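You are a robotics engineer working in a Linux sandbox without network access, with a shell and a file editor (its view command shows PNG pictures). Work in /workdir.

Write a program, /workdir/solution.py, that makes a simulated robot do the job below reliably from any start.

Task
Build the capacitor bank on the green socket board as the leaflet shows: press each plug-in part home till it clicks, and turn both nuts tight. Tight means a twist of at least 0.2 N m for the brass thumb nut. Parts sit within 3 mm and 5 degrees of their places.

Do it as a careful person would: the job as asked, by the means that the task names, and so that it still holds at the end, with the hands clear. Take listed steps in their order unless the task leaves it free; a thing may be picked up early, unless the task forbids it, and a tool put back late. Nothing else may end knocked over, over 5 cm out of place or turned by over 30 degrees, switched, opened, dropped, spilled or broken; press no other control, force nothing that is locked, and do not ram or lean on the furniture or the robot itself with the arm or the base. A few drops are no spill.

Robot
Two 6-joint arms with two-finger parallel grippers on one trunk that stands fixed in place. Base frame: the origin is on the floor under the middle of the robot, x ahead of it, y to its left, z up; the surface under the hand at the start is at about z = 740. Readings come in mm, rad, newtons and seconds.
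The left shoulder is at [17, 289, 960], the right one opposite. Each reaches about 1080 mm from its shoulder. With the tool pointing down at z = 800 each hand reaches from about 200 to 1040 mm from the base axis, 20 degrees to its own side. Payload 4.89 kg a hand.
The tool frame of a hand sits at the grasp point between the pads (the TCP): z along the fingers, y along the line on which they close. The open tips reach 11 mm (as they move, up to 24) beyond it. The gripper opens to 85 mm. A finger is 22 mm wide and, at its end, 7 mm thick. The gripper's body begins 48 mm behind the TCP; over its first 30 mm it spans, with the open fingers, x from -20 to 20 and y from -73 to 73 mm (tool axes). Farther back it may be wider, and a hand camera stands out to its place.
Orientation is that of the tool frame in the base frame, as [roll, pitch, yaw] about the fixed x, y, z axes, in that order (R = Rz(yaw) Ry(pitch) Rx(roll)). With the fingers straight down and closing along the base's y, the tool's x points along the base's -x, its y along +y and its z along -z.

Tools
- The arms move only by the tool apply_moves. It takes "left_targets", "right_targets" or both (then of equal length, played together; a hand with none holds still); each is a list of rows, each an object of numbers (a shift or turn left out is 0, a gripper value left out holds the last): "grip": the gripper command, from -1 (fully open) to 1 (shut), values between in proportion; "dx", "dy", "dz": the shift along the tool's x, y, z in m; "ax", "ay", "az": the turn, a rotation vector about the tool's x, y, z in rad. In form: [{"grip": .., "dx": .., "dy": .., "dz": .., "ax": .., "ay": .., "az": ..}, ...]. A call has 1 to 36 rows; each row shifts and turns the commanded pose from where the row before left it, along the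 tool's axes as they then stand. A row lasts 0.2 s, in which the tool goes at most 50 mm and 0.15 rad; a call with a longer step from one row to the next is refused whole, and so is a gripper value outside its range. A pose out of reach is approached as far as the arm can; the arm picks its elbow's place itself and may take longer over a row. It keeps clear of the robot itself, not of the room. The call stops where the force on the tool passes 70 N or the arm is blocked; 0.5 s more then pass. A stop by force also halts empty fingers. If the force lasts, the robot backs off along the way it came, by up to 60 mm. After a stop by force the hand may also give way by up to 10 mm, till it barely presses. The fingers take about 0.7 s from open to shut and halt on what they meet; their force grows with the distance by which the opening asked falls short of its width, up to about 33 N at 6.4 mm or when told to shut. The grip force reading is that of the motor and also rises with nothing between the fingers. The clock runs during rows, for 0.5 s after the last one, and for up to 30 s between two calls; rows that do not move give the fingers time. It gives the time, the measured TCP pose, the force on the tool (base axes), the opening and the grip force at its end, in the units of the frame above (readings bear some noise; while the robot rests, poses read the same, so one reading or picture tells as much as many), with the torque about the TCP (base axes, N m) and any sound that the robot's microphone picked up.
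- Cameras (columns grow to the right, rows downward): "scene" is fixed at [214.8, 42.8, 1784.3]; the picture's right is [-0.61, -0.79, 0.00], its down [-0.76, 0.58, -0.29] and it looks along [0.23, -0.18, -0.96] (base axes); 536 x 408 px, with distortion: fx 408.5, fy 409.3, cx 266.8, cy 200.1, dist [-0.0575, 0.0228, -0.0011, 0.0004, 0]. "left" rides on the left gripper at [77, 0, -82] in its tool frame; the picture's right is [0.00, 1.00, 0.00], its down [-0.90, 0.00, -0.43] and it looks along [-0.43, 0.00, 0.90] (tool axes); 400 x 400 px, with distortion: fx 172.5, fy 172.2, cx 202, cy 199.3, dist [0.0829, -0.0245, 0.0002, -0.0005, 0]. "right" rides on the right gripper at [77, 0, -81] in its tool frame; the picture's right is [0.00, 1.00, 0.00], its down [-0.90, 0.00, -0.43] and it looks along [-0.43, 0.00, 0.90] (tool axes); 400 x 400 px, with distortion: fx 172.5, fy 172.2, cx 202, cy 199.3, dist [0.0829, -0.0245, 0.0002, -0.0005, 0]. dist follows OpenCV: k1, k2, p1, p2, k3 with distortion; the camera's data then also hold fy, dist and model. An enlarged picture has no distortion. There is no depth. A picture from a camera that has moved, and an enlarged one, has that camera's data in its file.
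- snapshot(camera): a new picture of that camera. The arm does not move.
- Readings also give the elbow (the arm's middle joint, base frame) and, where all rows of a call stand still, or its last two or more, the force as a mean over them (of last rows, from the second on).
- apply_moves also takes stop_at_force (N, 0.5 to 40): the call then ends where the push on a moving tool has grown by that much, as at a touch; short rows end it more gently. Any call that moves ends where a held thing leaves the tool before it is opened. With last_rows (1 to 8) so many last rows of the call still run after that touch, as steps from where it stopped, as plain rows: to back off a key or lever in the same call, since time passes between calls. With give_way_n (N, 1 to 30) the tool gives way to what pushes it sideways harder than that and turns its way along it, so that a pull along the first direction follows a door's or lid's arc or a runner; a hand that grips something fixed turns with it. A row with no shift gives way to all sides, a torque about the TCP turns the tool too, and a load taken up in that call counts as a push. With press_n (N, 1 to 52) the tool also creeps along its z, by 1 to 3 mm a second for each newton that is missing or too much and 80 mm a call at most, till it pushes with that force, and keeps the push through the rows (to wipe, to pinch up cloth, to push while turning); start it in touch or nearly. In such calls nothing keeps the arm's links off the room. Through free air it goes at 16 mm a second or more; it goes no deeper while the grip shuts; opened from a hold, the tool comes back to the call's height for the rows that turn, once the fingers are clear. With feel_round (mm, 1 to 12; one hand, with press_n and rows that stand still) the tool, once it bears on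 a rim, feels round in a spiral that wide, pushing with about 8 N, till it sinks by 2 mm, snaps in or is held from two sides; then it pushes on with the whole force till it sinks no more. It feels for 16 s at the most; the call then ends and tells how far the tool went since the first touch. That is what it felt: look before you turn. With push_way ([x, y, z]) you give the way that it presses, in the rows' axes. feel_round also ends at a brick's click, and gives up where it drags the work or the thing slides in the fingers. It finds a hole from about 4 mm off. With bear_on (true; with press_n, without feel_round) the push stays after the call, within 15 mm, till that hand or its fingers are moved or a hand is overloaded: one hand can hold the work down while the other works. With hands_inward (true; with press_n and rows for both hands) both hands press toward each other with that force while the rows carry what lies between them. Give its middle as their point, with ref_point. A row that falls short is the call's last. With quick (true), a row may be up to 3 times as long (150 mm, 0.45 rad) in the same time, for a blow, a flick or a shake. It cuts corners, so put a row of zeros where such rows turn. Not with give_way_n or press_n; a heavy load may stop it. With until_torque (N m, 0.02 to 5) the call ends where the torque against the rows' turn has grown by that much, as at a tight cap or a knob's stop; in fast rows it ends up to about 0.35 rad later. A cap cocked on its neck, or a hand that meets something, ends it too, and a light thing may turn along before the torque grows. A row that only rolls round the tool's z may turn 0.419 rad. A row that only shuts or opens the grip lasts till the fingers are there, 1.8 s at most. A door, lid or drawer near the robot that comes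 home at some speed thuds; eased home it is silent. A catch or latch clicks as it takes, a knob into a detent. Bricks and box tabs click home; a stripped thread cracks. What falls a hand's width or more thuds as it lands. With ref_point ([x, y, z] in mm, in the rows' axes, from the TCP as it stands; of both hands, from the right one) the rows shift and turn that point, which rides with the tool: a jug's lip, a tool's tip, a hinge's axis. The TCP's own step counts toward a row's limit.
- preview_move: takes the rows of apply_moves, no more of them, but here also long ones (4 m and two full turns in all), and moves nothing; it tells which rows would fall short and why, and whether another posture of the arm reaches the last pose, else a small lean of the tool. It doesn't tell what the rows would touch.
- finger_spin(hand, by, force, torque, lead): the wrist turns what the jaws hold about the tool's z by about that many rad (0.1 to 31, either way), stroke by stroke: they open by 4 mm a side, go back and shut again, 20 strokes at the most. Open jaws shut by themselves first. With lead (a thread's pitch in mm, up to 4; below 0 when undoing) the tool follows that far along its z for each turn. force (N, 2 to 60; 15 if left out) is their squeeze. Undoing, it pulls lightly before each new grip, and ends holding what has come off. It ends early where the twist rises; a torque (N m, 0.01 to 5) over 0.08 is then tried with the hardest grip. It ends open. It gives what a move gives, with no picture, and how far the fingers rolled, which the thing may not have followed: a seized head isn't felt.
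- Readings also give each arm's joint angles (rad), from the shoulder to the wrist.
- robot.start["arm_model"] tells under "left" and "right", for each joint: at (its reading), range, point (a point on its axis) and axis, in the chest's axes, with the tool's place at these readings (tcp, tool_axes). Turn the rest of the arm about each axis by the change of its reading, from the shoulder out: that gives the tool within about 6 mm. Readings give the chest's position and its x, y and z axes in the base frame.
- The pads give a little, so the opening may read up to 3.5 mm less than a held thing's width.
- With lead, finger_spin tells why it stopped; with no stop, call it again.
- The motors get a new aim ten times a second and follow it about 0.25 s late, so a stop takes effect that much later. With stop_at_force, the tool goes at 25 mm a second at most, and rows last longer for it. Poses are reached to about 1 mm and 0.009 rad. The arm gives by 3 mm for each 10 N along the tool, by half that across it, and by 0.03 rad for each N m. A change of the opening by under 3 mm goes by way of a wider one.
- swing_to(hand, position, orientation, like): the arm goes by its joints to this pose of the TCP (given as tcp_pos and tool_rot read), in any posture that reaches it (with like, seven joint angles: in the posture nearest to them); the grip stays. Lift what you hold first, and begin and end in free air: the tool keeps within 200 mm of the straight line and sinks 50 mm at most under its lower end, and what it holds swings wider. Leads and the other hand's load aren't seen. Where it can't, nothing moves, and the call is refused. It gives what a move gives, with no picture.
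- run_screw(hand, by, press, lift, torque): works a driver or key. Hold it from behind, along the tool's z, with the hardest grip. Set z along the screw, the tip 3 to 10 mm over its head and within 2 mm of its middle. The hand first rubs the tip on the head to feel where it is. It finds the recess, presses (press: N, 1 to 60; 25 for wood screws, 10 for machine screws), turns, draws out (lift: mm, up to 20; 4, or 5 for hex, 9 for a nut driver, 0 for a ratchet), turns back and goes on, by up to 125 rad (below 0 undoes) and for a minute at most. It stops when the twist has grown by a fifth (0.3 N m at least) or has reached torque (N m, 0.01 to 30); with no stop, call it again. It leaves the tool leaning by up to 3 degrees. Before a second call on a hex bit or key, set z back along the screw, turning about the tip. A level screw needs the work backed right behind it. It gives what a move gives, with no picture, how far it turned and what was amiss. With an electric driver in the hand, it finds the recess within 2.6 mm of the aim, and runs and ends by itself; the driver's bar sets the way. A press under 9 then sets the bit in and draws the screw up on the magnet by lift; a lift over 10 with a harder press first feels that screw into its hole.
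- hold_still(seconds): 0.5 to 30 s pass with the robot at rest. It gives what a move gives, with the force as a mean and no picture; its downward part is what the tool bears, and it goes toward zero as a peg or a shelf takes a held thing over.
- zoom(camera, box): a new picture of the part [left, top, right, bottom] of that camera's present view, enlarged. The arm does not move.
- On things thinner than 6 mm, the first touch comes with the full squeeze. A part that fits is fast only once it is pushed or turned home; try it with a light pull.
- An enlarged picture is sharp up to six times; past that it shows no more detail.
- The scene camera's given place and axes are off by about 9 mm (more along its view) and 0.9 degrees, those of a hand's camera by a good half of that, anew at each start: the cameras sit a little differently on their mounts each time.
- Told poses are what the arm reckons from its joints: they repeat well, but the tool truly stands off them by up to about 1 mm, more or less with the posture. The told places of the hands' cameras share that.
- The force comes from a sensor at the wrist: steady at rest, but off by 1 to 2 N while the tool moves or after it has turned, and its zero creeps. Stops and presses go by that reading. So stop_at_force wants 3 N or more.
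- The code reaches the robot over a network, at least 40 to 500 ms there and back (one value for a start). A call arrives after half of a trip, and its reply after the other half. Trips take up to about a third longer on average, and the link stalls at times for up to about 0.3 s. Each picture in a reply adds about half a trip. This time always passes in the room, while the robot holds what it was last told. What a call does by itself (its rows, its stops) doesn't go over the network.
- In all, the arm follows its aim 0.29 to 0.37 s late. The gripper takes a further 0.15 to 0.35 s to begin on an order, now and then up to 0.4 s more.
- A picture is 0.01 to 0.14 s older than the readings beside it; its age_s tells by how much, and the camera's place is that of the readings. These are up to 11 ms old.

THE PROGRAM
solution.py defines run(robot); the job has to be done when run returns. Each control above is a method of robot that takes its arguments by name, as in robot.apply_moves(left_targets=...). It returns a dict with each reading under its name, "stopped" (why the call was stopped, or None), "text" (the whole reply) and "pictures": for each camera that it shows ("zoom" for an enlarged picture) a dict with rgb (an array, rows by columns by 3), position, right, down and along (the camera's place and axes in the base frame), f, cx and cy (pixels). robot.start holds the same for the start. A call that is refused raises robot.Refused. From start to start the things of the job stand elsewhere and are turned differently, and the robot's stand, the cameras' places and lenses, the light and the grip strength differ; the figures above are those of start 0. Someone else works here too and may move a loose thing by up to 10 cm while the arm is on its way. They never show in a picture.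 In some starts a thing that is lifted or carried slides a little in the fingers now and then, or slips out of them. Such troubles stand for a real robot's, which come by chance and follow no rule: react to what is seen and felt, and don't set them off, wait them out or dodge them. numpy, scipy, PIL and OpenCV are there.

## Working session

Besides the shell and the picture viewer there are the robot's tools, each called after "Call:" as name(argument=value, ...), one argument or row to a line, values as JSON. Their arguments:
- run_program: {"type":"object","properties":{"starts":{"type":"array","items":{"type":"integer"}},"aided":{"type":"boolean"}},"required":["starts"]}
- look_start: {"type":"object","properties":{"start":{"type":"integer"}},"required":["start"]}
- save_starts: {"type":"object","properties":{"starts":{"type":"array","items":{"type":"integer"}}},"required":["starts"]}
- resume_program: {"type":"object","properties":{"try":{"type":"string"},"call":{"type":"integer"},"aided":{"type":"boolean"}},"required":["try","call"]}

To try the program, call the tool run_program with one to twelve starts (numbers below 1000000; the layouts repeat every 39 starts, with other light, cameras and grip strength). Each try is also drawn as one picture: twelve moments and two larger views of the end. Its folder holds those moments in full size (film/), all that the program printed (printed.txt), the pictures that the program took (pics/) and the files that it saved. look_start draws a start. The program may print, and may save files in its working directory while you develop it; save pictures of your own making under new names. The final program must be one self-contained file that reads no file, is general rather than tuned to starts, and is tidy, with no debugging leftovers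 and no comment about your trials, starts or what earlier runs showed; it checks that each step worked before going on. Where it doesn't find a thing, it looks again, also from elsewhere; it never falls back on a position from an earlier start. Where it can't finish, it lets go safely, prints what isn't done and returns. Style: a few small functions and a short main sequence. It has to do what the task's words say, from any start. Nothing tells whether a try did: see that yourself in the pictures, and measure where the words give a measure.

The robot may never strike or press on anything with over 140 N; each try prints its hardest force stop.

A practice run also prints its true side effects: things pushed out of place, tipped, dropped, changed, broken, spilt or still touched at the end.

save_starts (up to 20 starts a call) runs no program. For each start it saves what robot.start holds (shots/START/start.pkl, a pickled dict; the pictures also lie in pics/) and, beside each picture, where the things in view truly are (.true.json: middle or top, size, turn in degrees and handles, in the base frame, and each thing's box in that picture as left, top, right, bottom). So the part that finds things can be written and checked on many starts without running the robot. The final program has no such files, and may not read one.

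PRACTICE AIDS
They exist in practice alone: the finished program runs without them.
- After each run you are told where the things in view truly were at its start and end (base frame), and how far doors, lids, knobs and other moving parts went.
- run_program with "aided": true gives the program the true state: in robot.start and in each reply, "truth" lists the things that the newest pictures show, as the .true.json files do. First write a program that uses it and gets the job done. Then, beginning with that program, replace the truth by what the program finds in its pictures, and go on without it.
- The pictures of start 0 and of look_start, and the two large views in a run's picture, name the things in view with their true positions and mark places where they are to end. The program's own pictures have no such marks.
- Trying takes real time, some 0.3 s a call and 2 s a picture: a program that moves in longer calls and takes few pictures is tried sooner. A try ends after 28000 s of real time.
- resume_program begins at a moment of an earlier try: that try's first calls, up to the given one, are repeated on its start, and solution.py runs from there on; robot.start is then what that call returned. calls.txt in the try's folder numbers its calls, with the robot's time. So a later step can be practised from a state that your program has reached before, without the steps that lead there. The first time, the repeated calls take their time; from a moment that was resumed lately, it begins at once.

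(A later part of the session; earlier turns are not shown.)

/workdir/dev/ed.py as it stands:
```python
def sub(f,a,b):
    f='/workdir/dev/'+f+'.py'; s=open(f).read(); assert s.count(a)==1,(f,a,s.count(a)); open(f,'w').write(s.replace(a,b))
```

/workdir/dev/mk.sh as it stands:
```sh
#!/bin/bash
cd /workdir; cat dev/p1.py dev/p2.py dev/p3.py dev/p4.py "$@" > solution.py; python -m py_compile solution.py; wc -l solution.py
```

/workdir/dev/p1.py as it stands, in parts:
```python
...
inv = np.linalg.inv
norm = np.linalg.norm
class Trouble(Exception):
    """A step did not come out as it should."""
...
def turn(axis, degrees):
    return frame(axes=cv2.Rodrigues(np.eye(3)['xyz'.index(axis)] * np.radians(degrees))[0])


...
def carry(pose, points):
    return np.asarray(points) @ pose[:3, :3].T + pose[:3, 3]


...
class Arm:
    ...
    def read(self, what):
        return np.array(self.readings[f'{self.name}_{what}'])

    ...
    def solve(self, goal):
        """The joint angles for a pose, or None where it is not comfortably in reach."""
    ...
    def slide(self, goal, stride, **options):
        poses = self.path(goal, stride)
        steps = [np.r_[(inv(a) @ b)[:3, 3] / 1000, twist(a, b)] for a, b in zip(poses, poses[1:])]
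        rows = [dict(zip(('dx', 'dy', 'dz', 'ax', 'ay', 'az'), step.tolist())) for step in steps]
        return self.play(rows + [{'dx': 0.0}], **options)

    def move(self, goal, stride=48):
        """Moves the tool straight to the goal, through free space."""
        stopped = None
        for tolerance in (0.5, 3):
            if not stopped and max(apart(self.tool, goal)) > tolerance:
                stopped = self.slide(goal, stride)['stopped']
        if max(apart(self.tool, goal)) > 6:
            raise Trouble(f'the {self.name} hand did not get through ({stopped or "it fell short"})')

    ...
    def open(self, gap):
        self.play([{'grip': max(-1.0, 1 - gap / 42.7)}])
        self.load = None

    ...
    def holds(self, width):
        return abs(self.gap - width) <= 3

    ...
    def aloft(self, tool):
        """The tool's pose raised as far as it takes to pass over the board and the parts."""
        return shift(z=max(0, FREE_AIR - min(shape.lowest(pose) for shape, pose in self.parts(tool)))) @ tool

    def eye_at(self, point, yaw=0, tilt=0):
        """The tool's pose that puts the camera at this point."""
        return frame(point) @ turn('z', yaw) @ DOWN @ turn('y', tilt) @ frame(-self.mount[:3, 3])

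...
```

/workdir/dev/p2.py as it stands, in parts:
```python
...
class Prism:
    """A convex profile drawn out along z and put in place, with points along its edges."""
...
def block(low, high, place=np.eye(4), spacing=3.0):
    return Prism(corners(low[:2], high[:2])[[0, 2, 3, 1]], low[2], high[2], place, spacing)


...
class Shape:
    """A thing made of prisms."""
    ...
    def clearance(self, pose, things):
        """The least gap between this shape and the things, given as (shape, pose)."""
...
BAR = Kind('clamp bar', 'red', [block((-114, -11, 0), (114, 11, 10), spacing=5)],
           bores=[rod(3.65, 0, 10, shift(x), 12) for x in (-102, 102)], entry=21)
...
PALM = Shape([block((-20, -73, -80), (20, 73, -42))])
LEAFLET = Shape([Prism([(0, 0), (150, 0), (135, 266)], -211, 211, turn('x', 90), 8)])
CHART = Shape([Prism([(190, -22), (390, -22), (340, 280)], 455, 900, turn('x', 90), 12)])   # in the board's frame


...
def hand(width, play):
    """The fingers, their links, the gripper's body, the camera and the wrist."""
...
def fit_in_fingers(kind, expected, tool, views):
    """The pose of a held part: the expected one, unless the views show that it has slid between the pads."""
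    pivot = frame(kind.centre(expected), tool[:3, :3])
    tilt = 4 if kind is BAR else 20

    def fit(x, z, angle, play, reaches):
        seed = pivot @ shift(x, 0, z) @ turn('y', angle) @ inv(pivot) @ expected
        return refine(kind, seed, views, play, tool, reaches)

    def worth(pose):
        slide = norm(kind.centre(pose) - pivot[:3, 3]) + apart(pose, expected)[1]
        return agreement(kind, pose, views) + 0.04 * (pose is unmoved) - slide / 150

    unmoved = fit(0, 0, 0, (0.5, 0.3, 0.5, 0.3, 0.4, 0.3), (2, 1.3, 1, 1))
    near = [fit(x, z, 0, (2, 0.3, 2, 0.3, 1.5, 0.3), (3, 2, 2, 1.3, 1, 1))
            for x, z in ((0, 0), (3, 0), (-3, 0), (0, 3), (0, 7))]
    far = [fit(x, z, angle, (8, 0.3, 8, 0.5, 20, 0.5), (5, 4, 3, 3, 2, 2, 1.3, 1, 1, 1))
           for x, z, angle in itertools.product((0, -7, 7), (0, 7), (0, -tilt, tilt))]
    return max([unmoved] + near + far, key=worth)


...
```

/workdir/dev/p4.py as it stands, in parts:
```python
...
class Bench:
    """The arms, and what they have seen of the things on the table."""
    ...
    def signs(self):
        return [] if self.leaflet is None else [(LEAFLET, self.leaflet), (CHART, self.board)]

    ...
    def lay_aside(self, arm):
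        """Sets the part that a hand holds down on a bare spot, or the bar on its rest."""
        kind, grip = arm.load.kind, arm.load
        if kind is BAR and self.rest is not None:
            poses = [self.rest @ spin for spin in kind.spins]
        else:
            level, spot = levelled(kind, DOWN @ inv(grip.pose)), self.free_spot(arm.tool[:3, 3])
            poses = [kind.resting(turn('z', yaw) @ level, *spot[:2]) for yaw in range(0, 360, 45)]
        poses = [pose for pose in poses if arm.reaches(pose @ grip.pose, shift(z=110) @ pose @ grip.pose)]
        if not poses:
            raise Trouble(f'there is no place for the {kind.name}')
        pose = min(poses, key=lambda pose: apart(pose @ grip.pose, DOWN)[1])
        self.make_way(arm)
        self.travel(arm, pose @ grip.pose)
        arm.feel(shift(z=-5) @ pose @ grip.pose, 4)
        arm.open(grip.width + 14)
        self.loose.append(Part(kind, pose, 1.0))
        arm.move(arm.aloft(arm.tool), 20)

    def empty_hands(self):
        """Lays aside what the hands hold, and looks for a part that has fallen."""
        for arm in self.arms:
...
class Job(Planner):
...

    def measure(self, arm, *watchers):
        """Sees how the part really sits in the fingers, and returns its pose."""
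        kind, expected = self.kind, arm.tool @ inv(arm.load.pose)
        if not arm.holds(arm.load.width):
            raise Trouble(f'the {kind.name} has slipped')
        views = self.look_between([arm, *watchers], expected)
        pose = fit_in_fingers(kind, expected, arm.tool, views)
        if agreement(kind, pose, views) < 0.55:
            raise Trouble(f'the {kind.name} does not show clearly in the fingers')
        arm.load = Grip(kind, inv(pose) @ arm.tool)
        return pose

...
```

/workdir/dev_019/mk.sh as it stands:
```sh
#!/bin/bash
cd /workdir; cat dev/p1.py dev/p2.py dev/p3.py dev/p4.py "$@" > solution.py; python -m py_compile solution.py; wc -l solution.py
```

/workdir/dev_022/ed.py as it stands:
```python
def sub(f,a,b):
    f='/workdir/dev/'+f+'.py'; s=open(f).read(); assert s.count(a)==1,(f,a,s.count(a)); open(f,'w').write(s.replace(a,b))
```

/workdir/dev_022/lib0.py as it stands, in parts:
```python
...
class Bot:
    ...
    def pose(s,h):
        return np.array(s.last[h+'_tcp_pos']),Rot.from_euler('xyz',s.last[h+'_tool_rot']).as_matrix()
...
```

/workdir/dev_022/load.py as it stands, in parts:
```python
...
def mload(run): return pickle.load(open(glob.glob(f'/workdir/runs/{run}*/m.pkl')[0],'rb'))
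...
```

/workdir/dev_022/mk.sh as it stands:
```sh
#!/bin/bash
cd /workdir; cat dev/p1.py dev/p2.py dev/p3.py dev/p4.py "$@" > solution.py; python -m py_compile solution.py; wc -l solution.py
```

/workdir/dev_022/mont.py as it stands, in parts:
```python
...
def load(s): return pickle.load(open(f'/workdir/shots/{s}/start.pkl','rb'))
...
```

View /workdir/view/a.png

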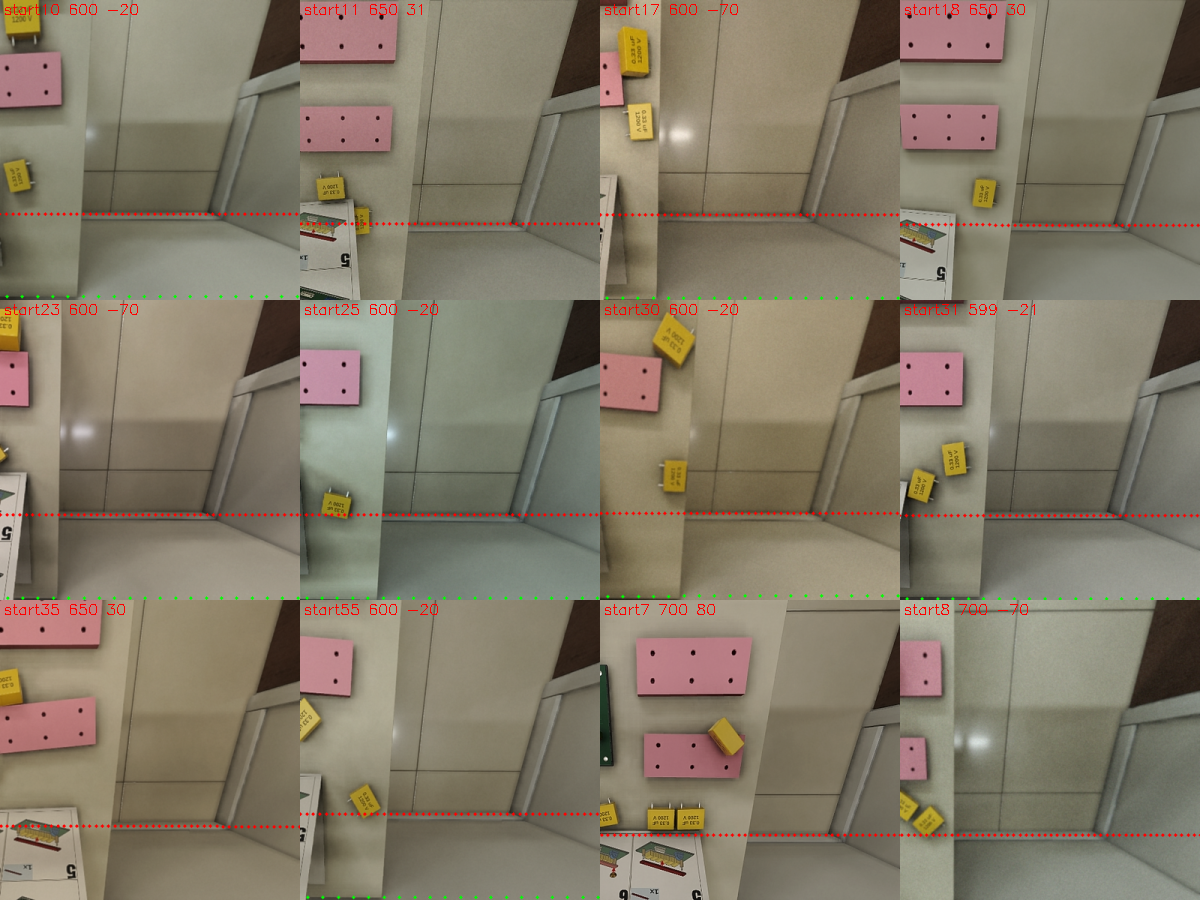

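```bash
cd /workdir; cp -r dev dev_026 2>/dev/null; python - <<'E'
exec(open('/workdir/dev/ed.py').read())
sub('p2',"""CHART = Shape([Prism([(190, -22), (390, -22), (340, 280)], 455, 900, turn('x', 90), 12)])   # in the board's frame
""","""BACKDROP = Shape([Prism([(190, -22), (390, -22), (340, 280)], 455, 900, turn('x', 90), 12),   # in the board's frame:
                  block((385, -900, -22), (600, 600, 800), spacing=100)])                      # a chart and the wall
""")
sub('p4',"(CHART, self.board)","(BACKDROP, self.board)")
sub('p2',"""    tilt = 4 if kind is BAR else 20
""","""    angles = (0, -4, 4) if kind is BAR else (0, -20, 20, -45, 45, -70, 70)
""")
sub('p2',"(pose is unmoved) - slide / 150","(pose is unmoved) - min(slide / 150, 0.16)")
sub('p2',"itertools.product((0, -7, 7), (0, 7), (0, -tilt, tilt))]","itertools.product((0, -7, 7), (0, 7), angles)]")
sub('p4',"""        arm.move(arm.aloft(arm.tool), 20)
        self.measure(arm)
        self.failed.pop()
""","""        arm.move(arm.aloft(arm.tool), 20)
        self.check_hold(arm)
        self.failed.pop()
""")
sub('p4',"""    def measure(self, arm, *watchers):
        \"\"\"Sees how the part really sits in the fingers, and returns its pose.\"\"\"
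        kind, expected = self.kind, arm.tool @ inv(arm.load.pose)
        if not arm.holds(arm.load.width):
            raise Trouble(f'the {kind.name} has slipped')
""","""    def check_hold(self, arm):
        if not arm.holds(arm.load.width):
            raise Trouble(f'the {self.kind.name} has slipped')

    def measure(self, arm, *watchers):
        \"\"\"Sees how the part really sits in the fingers, and returns its pose.\"\"\"
        self.check_hold(arm)
        kind, expected = self.kind, arm.tool @ inv(arm.load.pose)
""")
E
cat dev/t33.py | head -40; ls shots | head -3
```

```text
exec(open('/workdir/dev/t26.py').read().split("M=pickle.load")[0])
M=mload('022_start11')
S=[m for m in M if m['tag']=='survey'][0]; b.leaflet=S['leaflet']; b.board=S['pose']; b.built=STEPS[:5]
I=[m for m in M if m['tag']=='inspect' and m['t']>380 and abs(m['pose'][0,3]-832)<25 and abs(m['pose'][1,3]-287)<30]
for m in I[:4]:
    V=mviews(m); b.loose=[]; b.take_stock(V,np.array([755,207]),np.array([915,367]),KINDS[1:])
    print([(p.kind.name,p.centre,round(p.score,2)) for p in b.loose])
    p=[p for p in b.loose if p.centre[0]>820][0]; print(b.way_out(p)[:3,3])
    job=Job(b,CAPACITOR,STEPS[5][1]); room=Surroundings(p,b.fixed+b.others(p),V); show(job,room); print(job.drag(room))
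0
1
10
```

```bash
cd /workdir; cat dev/t26.py | head -30
```

```text
exec(open('/workdir/dev/load.py').read()); exec(open('/workdir/dev/p4.py').read())
D=pickle.load(open(files()[24],'rb'))
class R: start=D['start']
b=Bench(R); b.board=shift(600,-20,762); b.leaflet=shift(765,60,740)@turn('z',-3); b.built=STEPS[:9]
def desc(g):
    m=carry(inv(g.pose),g.kind.middle); return 'w%d lean%.0f u%.1f d%.1f a%d'%(g.width,g.lean,m[0],tip(g.width)-m[2],g.area)
t=time.time(); print(len(grips(NUT)),time.time()-t)
def show(job,room):
    t=time.time(); pk=job.pick(room)
    if pk is None: print('  none',time.time()-t); return
    arm,g=pk.arm,pk.grip; s='%s %s tilt %.0f play %s'%(arm.name[0],desc(g),np.degrees(np.arccos(-(pk.part.pose@g.pose)[2,2].clip(-1,1))),pk.play)
    for k in range(3):
        r=job.route(arm,g)
        if r.grip is None: s+=' -> aside'; break
        if r.meeting is None: s+=' -> seat'; break
        arm,g=job.other(arm),r.grip; s+=' -> '+desc(g)
    print('  ',s,'%.0fs'%(time.time()-t),flush=True)
M=pickle.load(open('/workdir/dev/nut40.pkl','rb'))
for t in (1304,1449,1456,1467,1592,1644,1688,1922,1972,2016,2064,2130):
    m=min([m for m in M if m['tag']=='inspect'],key=lambda m:abs(m['t']-t)); tr=mtruth(m); V=mviews(m); c=NUT.centre(m['pose'])
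    P=find_parts(NUT,V,c[:2]-40,c[:2]+40,b.fixed)
    print(t,tr and tr.get('tilt'),[(round(float(p.score),2),round(np.degrees(np.arccos(p.pose[2,2].clip(-1,1)))),(p.centre-tr['centre']).round(1) if tr else None) for p in P])
    if P and P[0].sure: show(Job(b,NUT,STEPS[9][1]),Surroundings(P[0],b.fixed,V))
```

```bash
cd /workdir; cat > dev/t36.py <<'E'
exec(open('/workdir/dev/load.py').read()); exec(open('/workdir/dev/p4.py').read())
class R: start=pickle.load(open('/workdir/shots/25/start.pkl','rb')) if glob.glob('/workdir/shots/25') else pickle.load(open('/workdir/shots/0/start.pkl','rb'))
b=Bench(R); M=mload('026_start25')
S=[m for m in M if m['tag']=='survey'][1]; b.leaflet=S['leaflet']; b.board=S['pose']
arm=b.arms[0]; point=np.array([864,242,752.])
wall=Shape(BACKDROP.bodies[1:]); chart=Shape(BACKDROP.bodies[:1])
for offset in ((-10,0,235),*b.SLANTS):
  print(offset)
  for back, yaw, flip in itertools.product((0, 40, 80), (0, -90, 90, -135, 135), (1, -1)):
    way = carry(turn('z', arm.side * yaw), np.multiply(offset, (1, arm.side * flip, 1)))
    tool = arm.eye_at(point + way + (-back, arm.side * back / 2, 0), arm.side * yaw)
    ok=arm.solve(tool) is not None
    c=[hand(85,0).clearance(tool,[x]) for x in ((LEAFLET,b.leaflet),(wall,b.board))]
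    if ok and c[0]>12: print('  ',back,yaw,flip,tool[:3,3],np.array(c),carry(tool,hand(85,0).vertices)[:,0].max())
    if ok and min(c)>12: break
E
python dev/t36.py; python - <<'E'
import json
for n in ('122','123','128','129'):
    j=json.load(open(f'/workdir/runs/026_start25/pics/{n}_zoom.json')); print(n,j['position'],j['right'])
E
grep -n zoom runs/026_start25/calls.txt | sed -n 30,50p | tr '\n' ';'
```

```text
(-10, 0, 235)
   0 0 1 [932.   243.32 905.5 ] [24.62 -9.02] 994.0021307888313
   0 0 -1 [932.   243.32 905.5 ] [24.62 -9.02] 994.0021307888313
   40 90 1 [822.68 330.   905.5 ] [30. 30.] 896.6759276623767
(-55, 115, 225)
   0 0 1 [887.   358.32 895.5 ] [30. 30.] 949.0021307888313
(-55, -115, 225)
   0 0 -1 [887.   358.32 895.5 ] [30. 30.] 949.0021307888313
(-125, 20, 225)
   0 -90 1 [885.32 289.   895.5 ] [30.   25.67] 959.3240723376234
122 [757.8, 335.6, 1165.9] [-0.0067, 1.0, -0.0015]
123 [757.8, 335.6, 1165.9] [-0.0067, 1.0, -0.0015]
128 [765.5, -338.1, 1156.3] [0.0025, 1.0, 0.0014]
129 [765.5, -338.1, 1156.3] [0.0025, 1.0, 0.0014]
84:84 169.8 s zoom;87:87 176.8 s zoom;89:89 180.6 s zoom;94:94 192.7 s zoom;98:98 200.0 s zoom;99:99 200.5 s zoom;103:103 206.9 s zoom;104:104 207.3 s zoom;107:107 211.3 s zoom;108:108 211.7 s zoom;111:111 215.8 s zoom;112:112 216.2 s zoom;115:115 243.1 s zoom;118:118 250.8 s zoom;120:120 252.9 s zoom;131:131 272.4 s zoom;134:134 275.6 s zoom;136:136 277.7 s zoom;138:138 279.9 s zoom;140:140 282.0 s zoom;144:144 291.2 s zoom;
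```

```bash
cd /workdir; python - <<'E'
import cv2,json,numpy as np,glob,re
ims=[]
for d,bx in (('026_start25',600),('026_start10',600),('026_start17',600)):
  for cam in ('left','right'):
    f=f'runs/{d}/pics/000_{cam}.png'
    im=cv2.imread(f); j=json.load(open(f[:-3]+'json'))
    im=np.clip(im*(120/im.mean()),0,255).astype(np.uint8)
    R=np.array([j['right'],j['down'],j['along']]); p=np.array(j['position'])
    for x,z,c in ((bx+395,0,(0,0,255)),(bx+395,740,(0,255,0))):
        pts=np.array([(x,y,z) for y in range(-1000,1500,40)]); s=(pts-p)@R.T; s=s[s[:,2]>10]
        fl=s[:,:2]/s[:,2:]; r2=(fl**2).sum(1,keepdims=True); fl=fl[r2[:,0]<2.2]; r2=r2[r2[:,0]<2.2]
        u=fl*(1+j['dist'][0]*r2+j['dist'][1]*r2**2)*j['f']+(j['cx'],j['cy'])
        for q in u:
            if abs(q).max()<2000: cv2.circle(im,tuple(q.round().astype(int)),1,c,-1)
    ims.append(im)
cv2.imwrite('view/a.png',np.vstack([np.hstack(ims[:3]),np.hstack(ims[3:])]))
E
```

```text
(no output)
```

View /workdir/view/a.png

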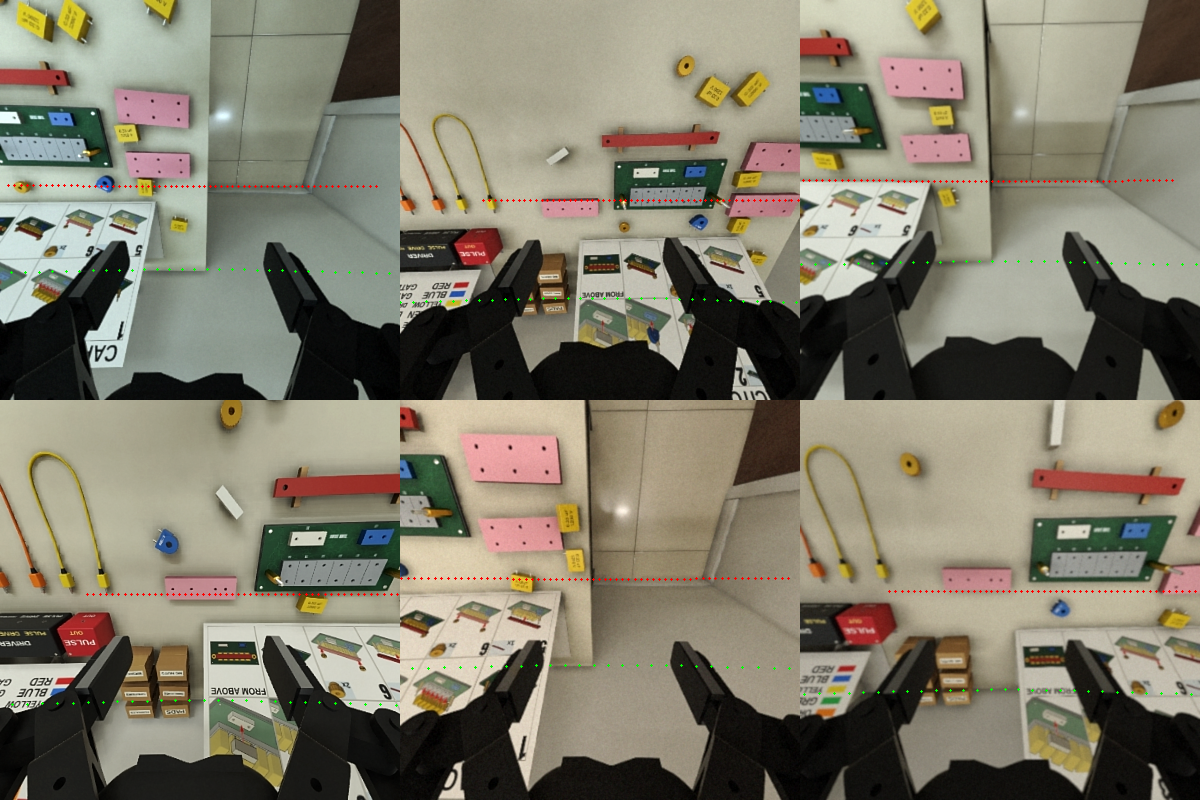

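```bash
cd /workdir; cat > solution.py <<'E'
def run(robot):
    s=robot.start
    for k in ('left_tcp_pos','left_tool_rot','left_joint angles','left_force','left_elbow','right_tcp_pos','stopped'): print(k,s.get(k))
    print(s['text'][:600])
    robot.snapshot(camera='scene'); robot.snapshot(camera='left'); robot.snapshot(camera='right')
E
```

```text
(no output)
```

Call:
resume_program(
  try="026_start25",
  call=124,
  aided=true,
)

```text
start 25: the program ran to its end; ended at 263 s after 3 calls; force stops 0; side effects: bank leaflet is still touched; bank leaflet does not stay where it was left; picture: runs/027_start25/film.png
truly, at the start (base frame, mm): red clamp bar middle [496.0, -53.0, 755.0], turned -90.0 degrees; yellow tank capacitor middle [416.0, 35.0, 750.0], turned -27.0 degrees; yellow tank capacitor middle [420.0, 101.0, 750.0], turned -127.0 degrees; yellow tank capacitor middle [396.0, 238.0, 750.0], turned 152.0 degrees; yellow tank capacitor middle [810.0, 246.0, 750.0], turned 168.0 degrees; yellow tank capacitor middle [704.0, 175.0, 750.0], turned 85.0 degrees; yellow tank capacitor middle [589.0, 151.0, 750.0], turned -112.0 degrees; blue current sensor middle [700.0, 75.0, 748.0], turned -121.0 degrees; white bleeder resistor middle [524.0, -258.0, 753.0], turned 122.0 degrees; brass thumb nut middle [380.0, -23.0, 749.0], turned -150.0 degrees; brass thumb nut middle [709.0, -112.0, 749.0], turned -99.0 degrees; bar rest middle [496.0, -53.0, 745.0], turned -90.0 degrees; antistatic pad middle [652.0, -246.0, 747.0], turned -90.0 degrees; socket board middle [600.0, -20.0, 778.0], turned -90.0 degrees; antistatic pad middle [652.0, 208.0, 747.0], turned -90.0 degrees; antistatic pad middle [540.0, 209.0, 747.0],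 turned -93.0 degrees
truly, at the end (base frame, mm): red clamp bar middle [496.0, -53.0, 755.0], turned -90.0 degrees; yellow tank capacitor middle [416.0, 35.0, 750.0], turned -27.0 degrees; yellow tank capacitor middle [420.0, 101.0, 750.0], turned -127.0 degrees; yellow tank capacitor middle [620.0, 50.0, 775.0], turned -90.0 degrees; yellow tank capacitor middle [860.0, 243.0, 750.0], turned 177.0 degrees; yellow tank capacitor middle [704.0, 175.0, 750.0], turned 85.0 degrees; yellow tank capacitor middle [589.0, 151.0, 750.0], turned -112.0 degrees; blue current sensor middle [700.0, 75.0, 748.0], turned -121.0 degrees; white bleeder resistor middle [524.0, -258.0, 753.0], turned 122.0 degrees; brass thumb nut middle [380.0, -23.0, 749.0], turned -150.0 degrees; brass thumb nut middle [709.0, -112.0, 749.0], turned -99.0 degrees; leaflet middle [891.0, -14.0, 888.0], turned -99.0 degrees; yellow patch lead middle [526.0, -464.0, 743.0]; yellow patch plug middle [640.0, -431.0, 747.0], turned -90.0 degrees; antistatic pad middle [652.0, 208.0, 747.0], turned -90.0 degrees; orange patch lead middle [526.0, -582.0, 743.0]
left_tcp_pos [921.6, 237.2, 920.1]
left_tool_rot [-3.117, -0.009, 3.089]
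left_joint angles [0.049, 1.115, 0.0, 0.419, 1.524, 1.546, -0.003]
left_force [-43.5, 6.9, 18.8]
left_elbow [441.2, 394.2, 1147.2]
right_tcp_pos [448.6, -400.0, 1001.6]
stopped None
t: 261.7
left_tcp_pos: [921.6, 237.2, 920.1]
left_tool_rot: [-3.117, -0.009, 3.089]
left_force: [-43.5, 6.9, 18.8]
left_moment: [-1.37, 0.18, -1.95]
left_grip_width: 86.0
left_gripper_force: 1.7
left_joint angles: [0.049, 1.115, 0.0, 0.419, 1.524, 1.546, -0.003]
left_elbow: [441.2, 394.2, 1147.2]
right_tcp_pos: [448.6, -400.0, 1001.6]
right_tool_rot: [3.142, 0.009, 3.136]
right_force: [1.0, -2.8, 0.8]
right_moment: [0.46, 0.12, -0.07]
right_grip_width: 84.9
right_gripper_force: 0.0
right_joint angles: [-0.3, -0.25, 0.0, 2.157, 1.915, 1.569, -0.295]
right_elbow: [-37.9, -381.9, 1372.0]
left joi
```

View /workdir/runs/027_start25/film.png

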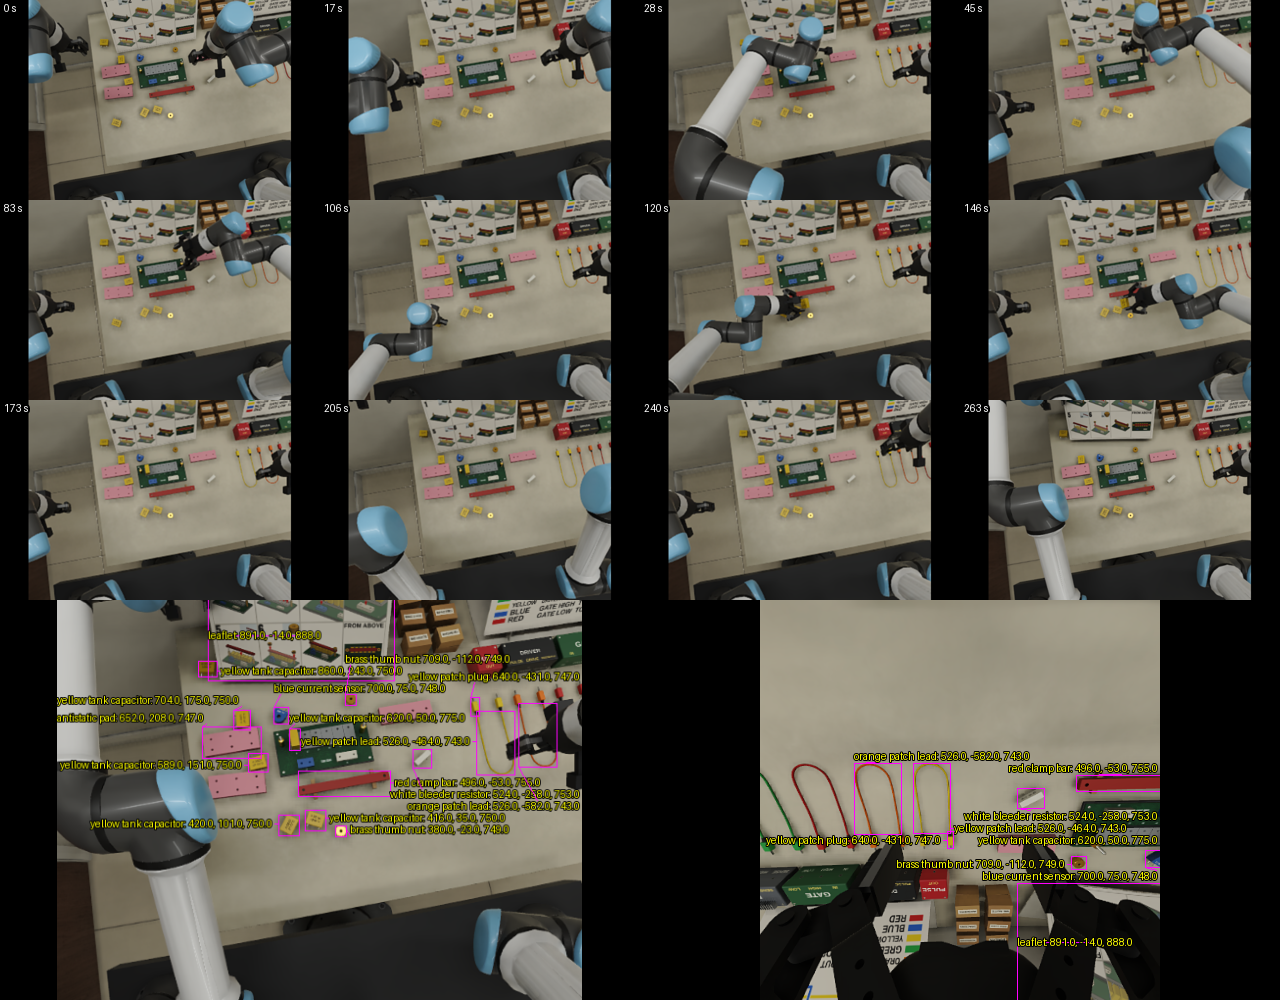

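```bash
cd /workdir; python - <<'E'
exec(open('/workdir/dev/ed.py').read())
sub('p2',"""LEAFLET = Shape([Prism([(0, 0), (150, 0), (135, 266)], -211, 211, turn('x', 90), 8)])
""","""LEAFLET = Shape([Prism([(0, 0), (260, 0), (260, 266), (135, 266)], -211, 211, turn('x', 90), 8)])   # with the room behind
""")
sub('p1',"""                stopped = self.slide(goal, stride)['stopped']
""","""                stopped = self.slide(goal, stride)['stopped'] or norm(self.read('force')) > 20 and 'it is in touch'
""")
E
python dev/t36.py; sed -i "s/'022_start11'/'026_start11'/" dev/t33.py; python dev/t33.py 2>&1 | tail -20
```

```text
(-10, 0, 235)
   40 90 1 [822.68 330.   905.5 ] [30. 30.] 896.6759276623767
(-55, 115, 225)
   0 0 1 [887.   358.32 895.5 ] [30. 30.] 949.0021307888313
(-55, -115, 225)
   0 0 -1 [887.   358.32 895.5 ] [30. 30.] 949.0021307888313
(-125, 20, 225)
   0 -90 1 [885.32 289.   895.5 ] [30.   25.67] 959.3240723376234
1896 0.5365004539489746
[('capacitor', array([835.01, 284.09, 750.85]), np.float64(0.89))]
[-1.42 21.95  0.  ]
   l w42 lean120 u8.0 d-3.0 a136 tilt 30 play 7 -> w42 lean0 u0.0 d-6.0 a144 -> seat 1s
None
```

```bash
cd /workdir; dev/mk.sh dev/dbg.py
```

```text
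1568 solution.py
```

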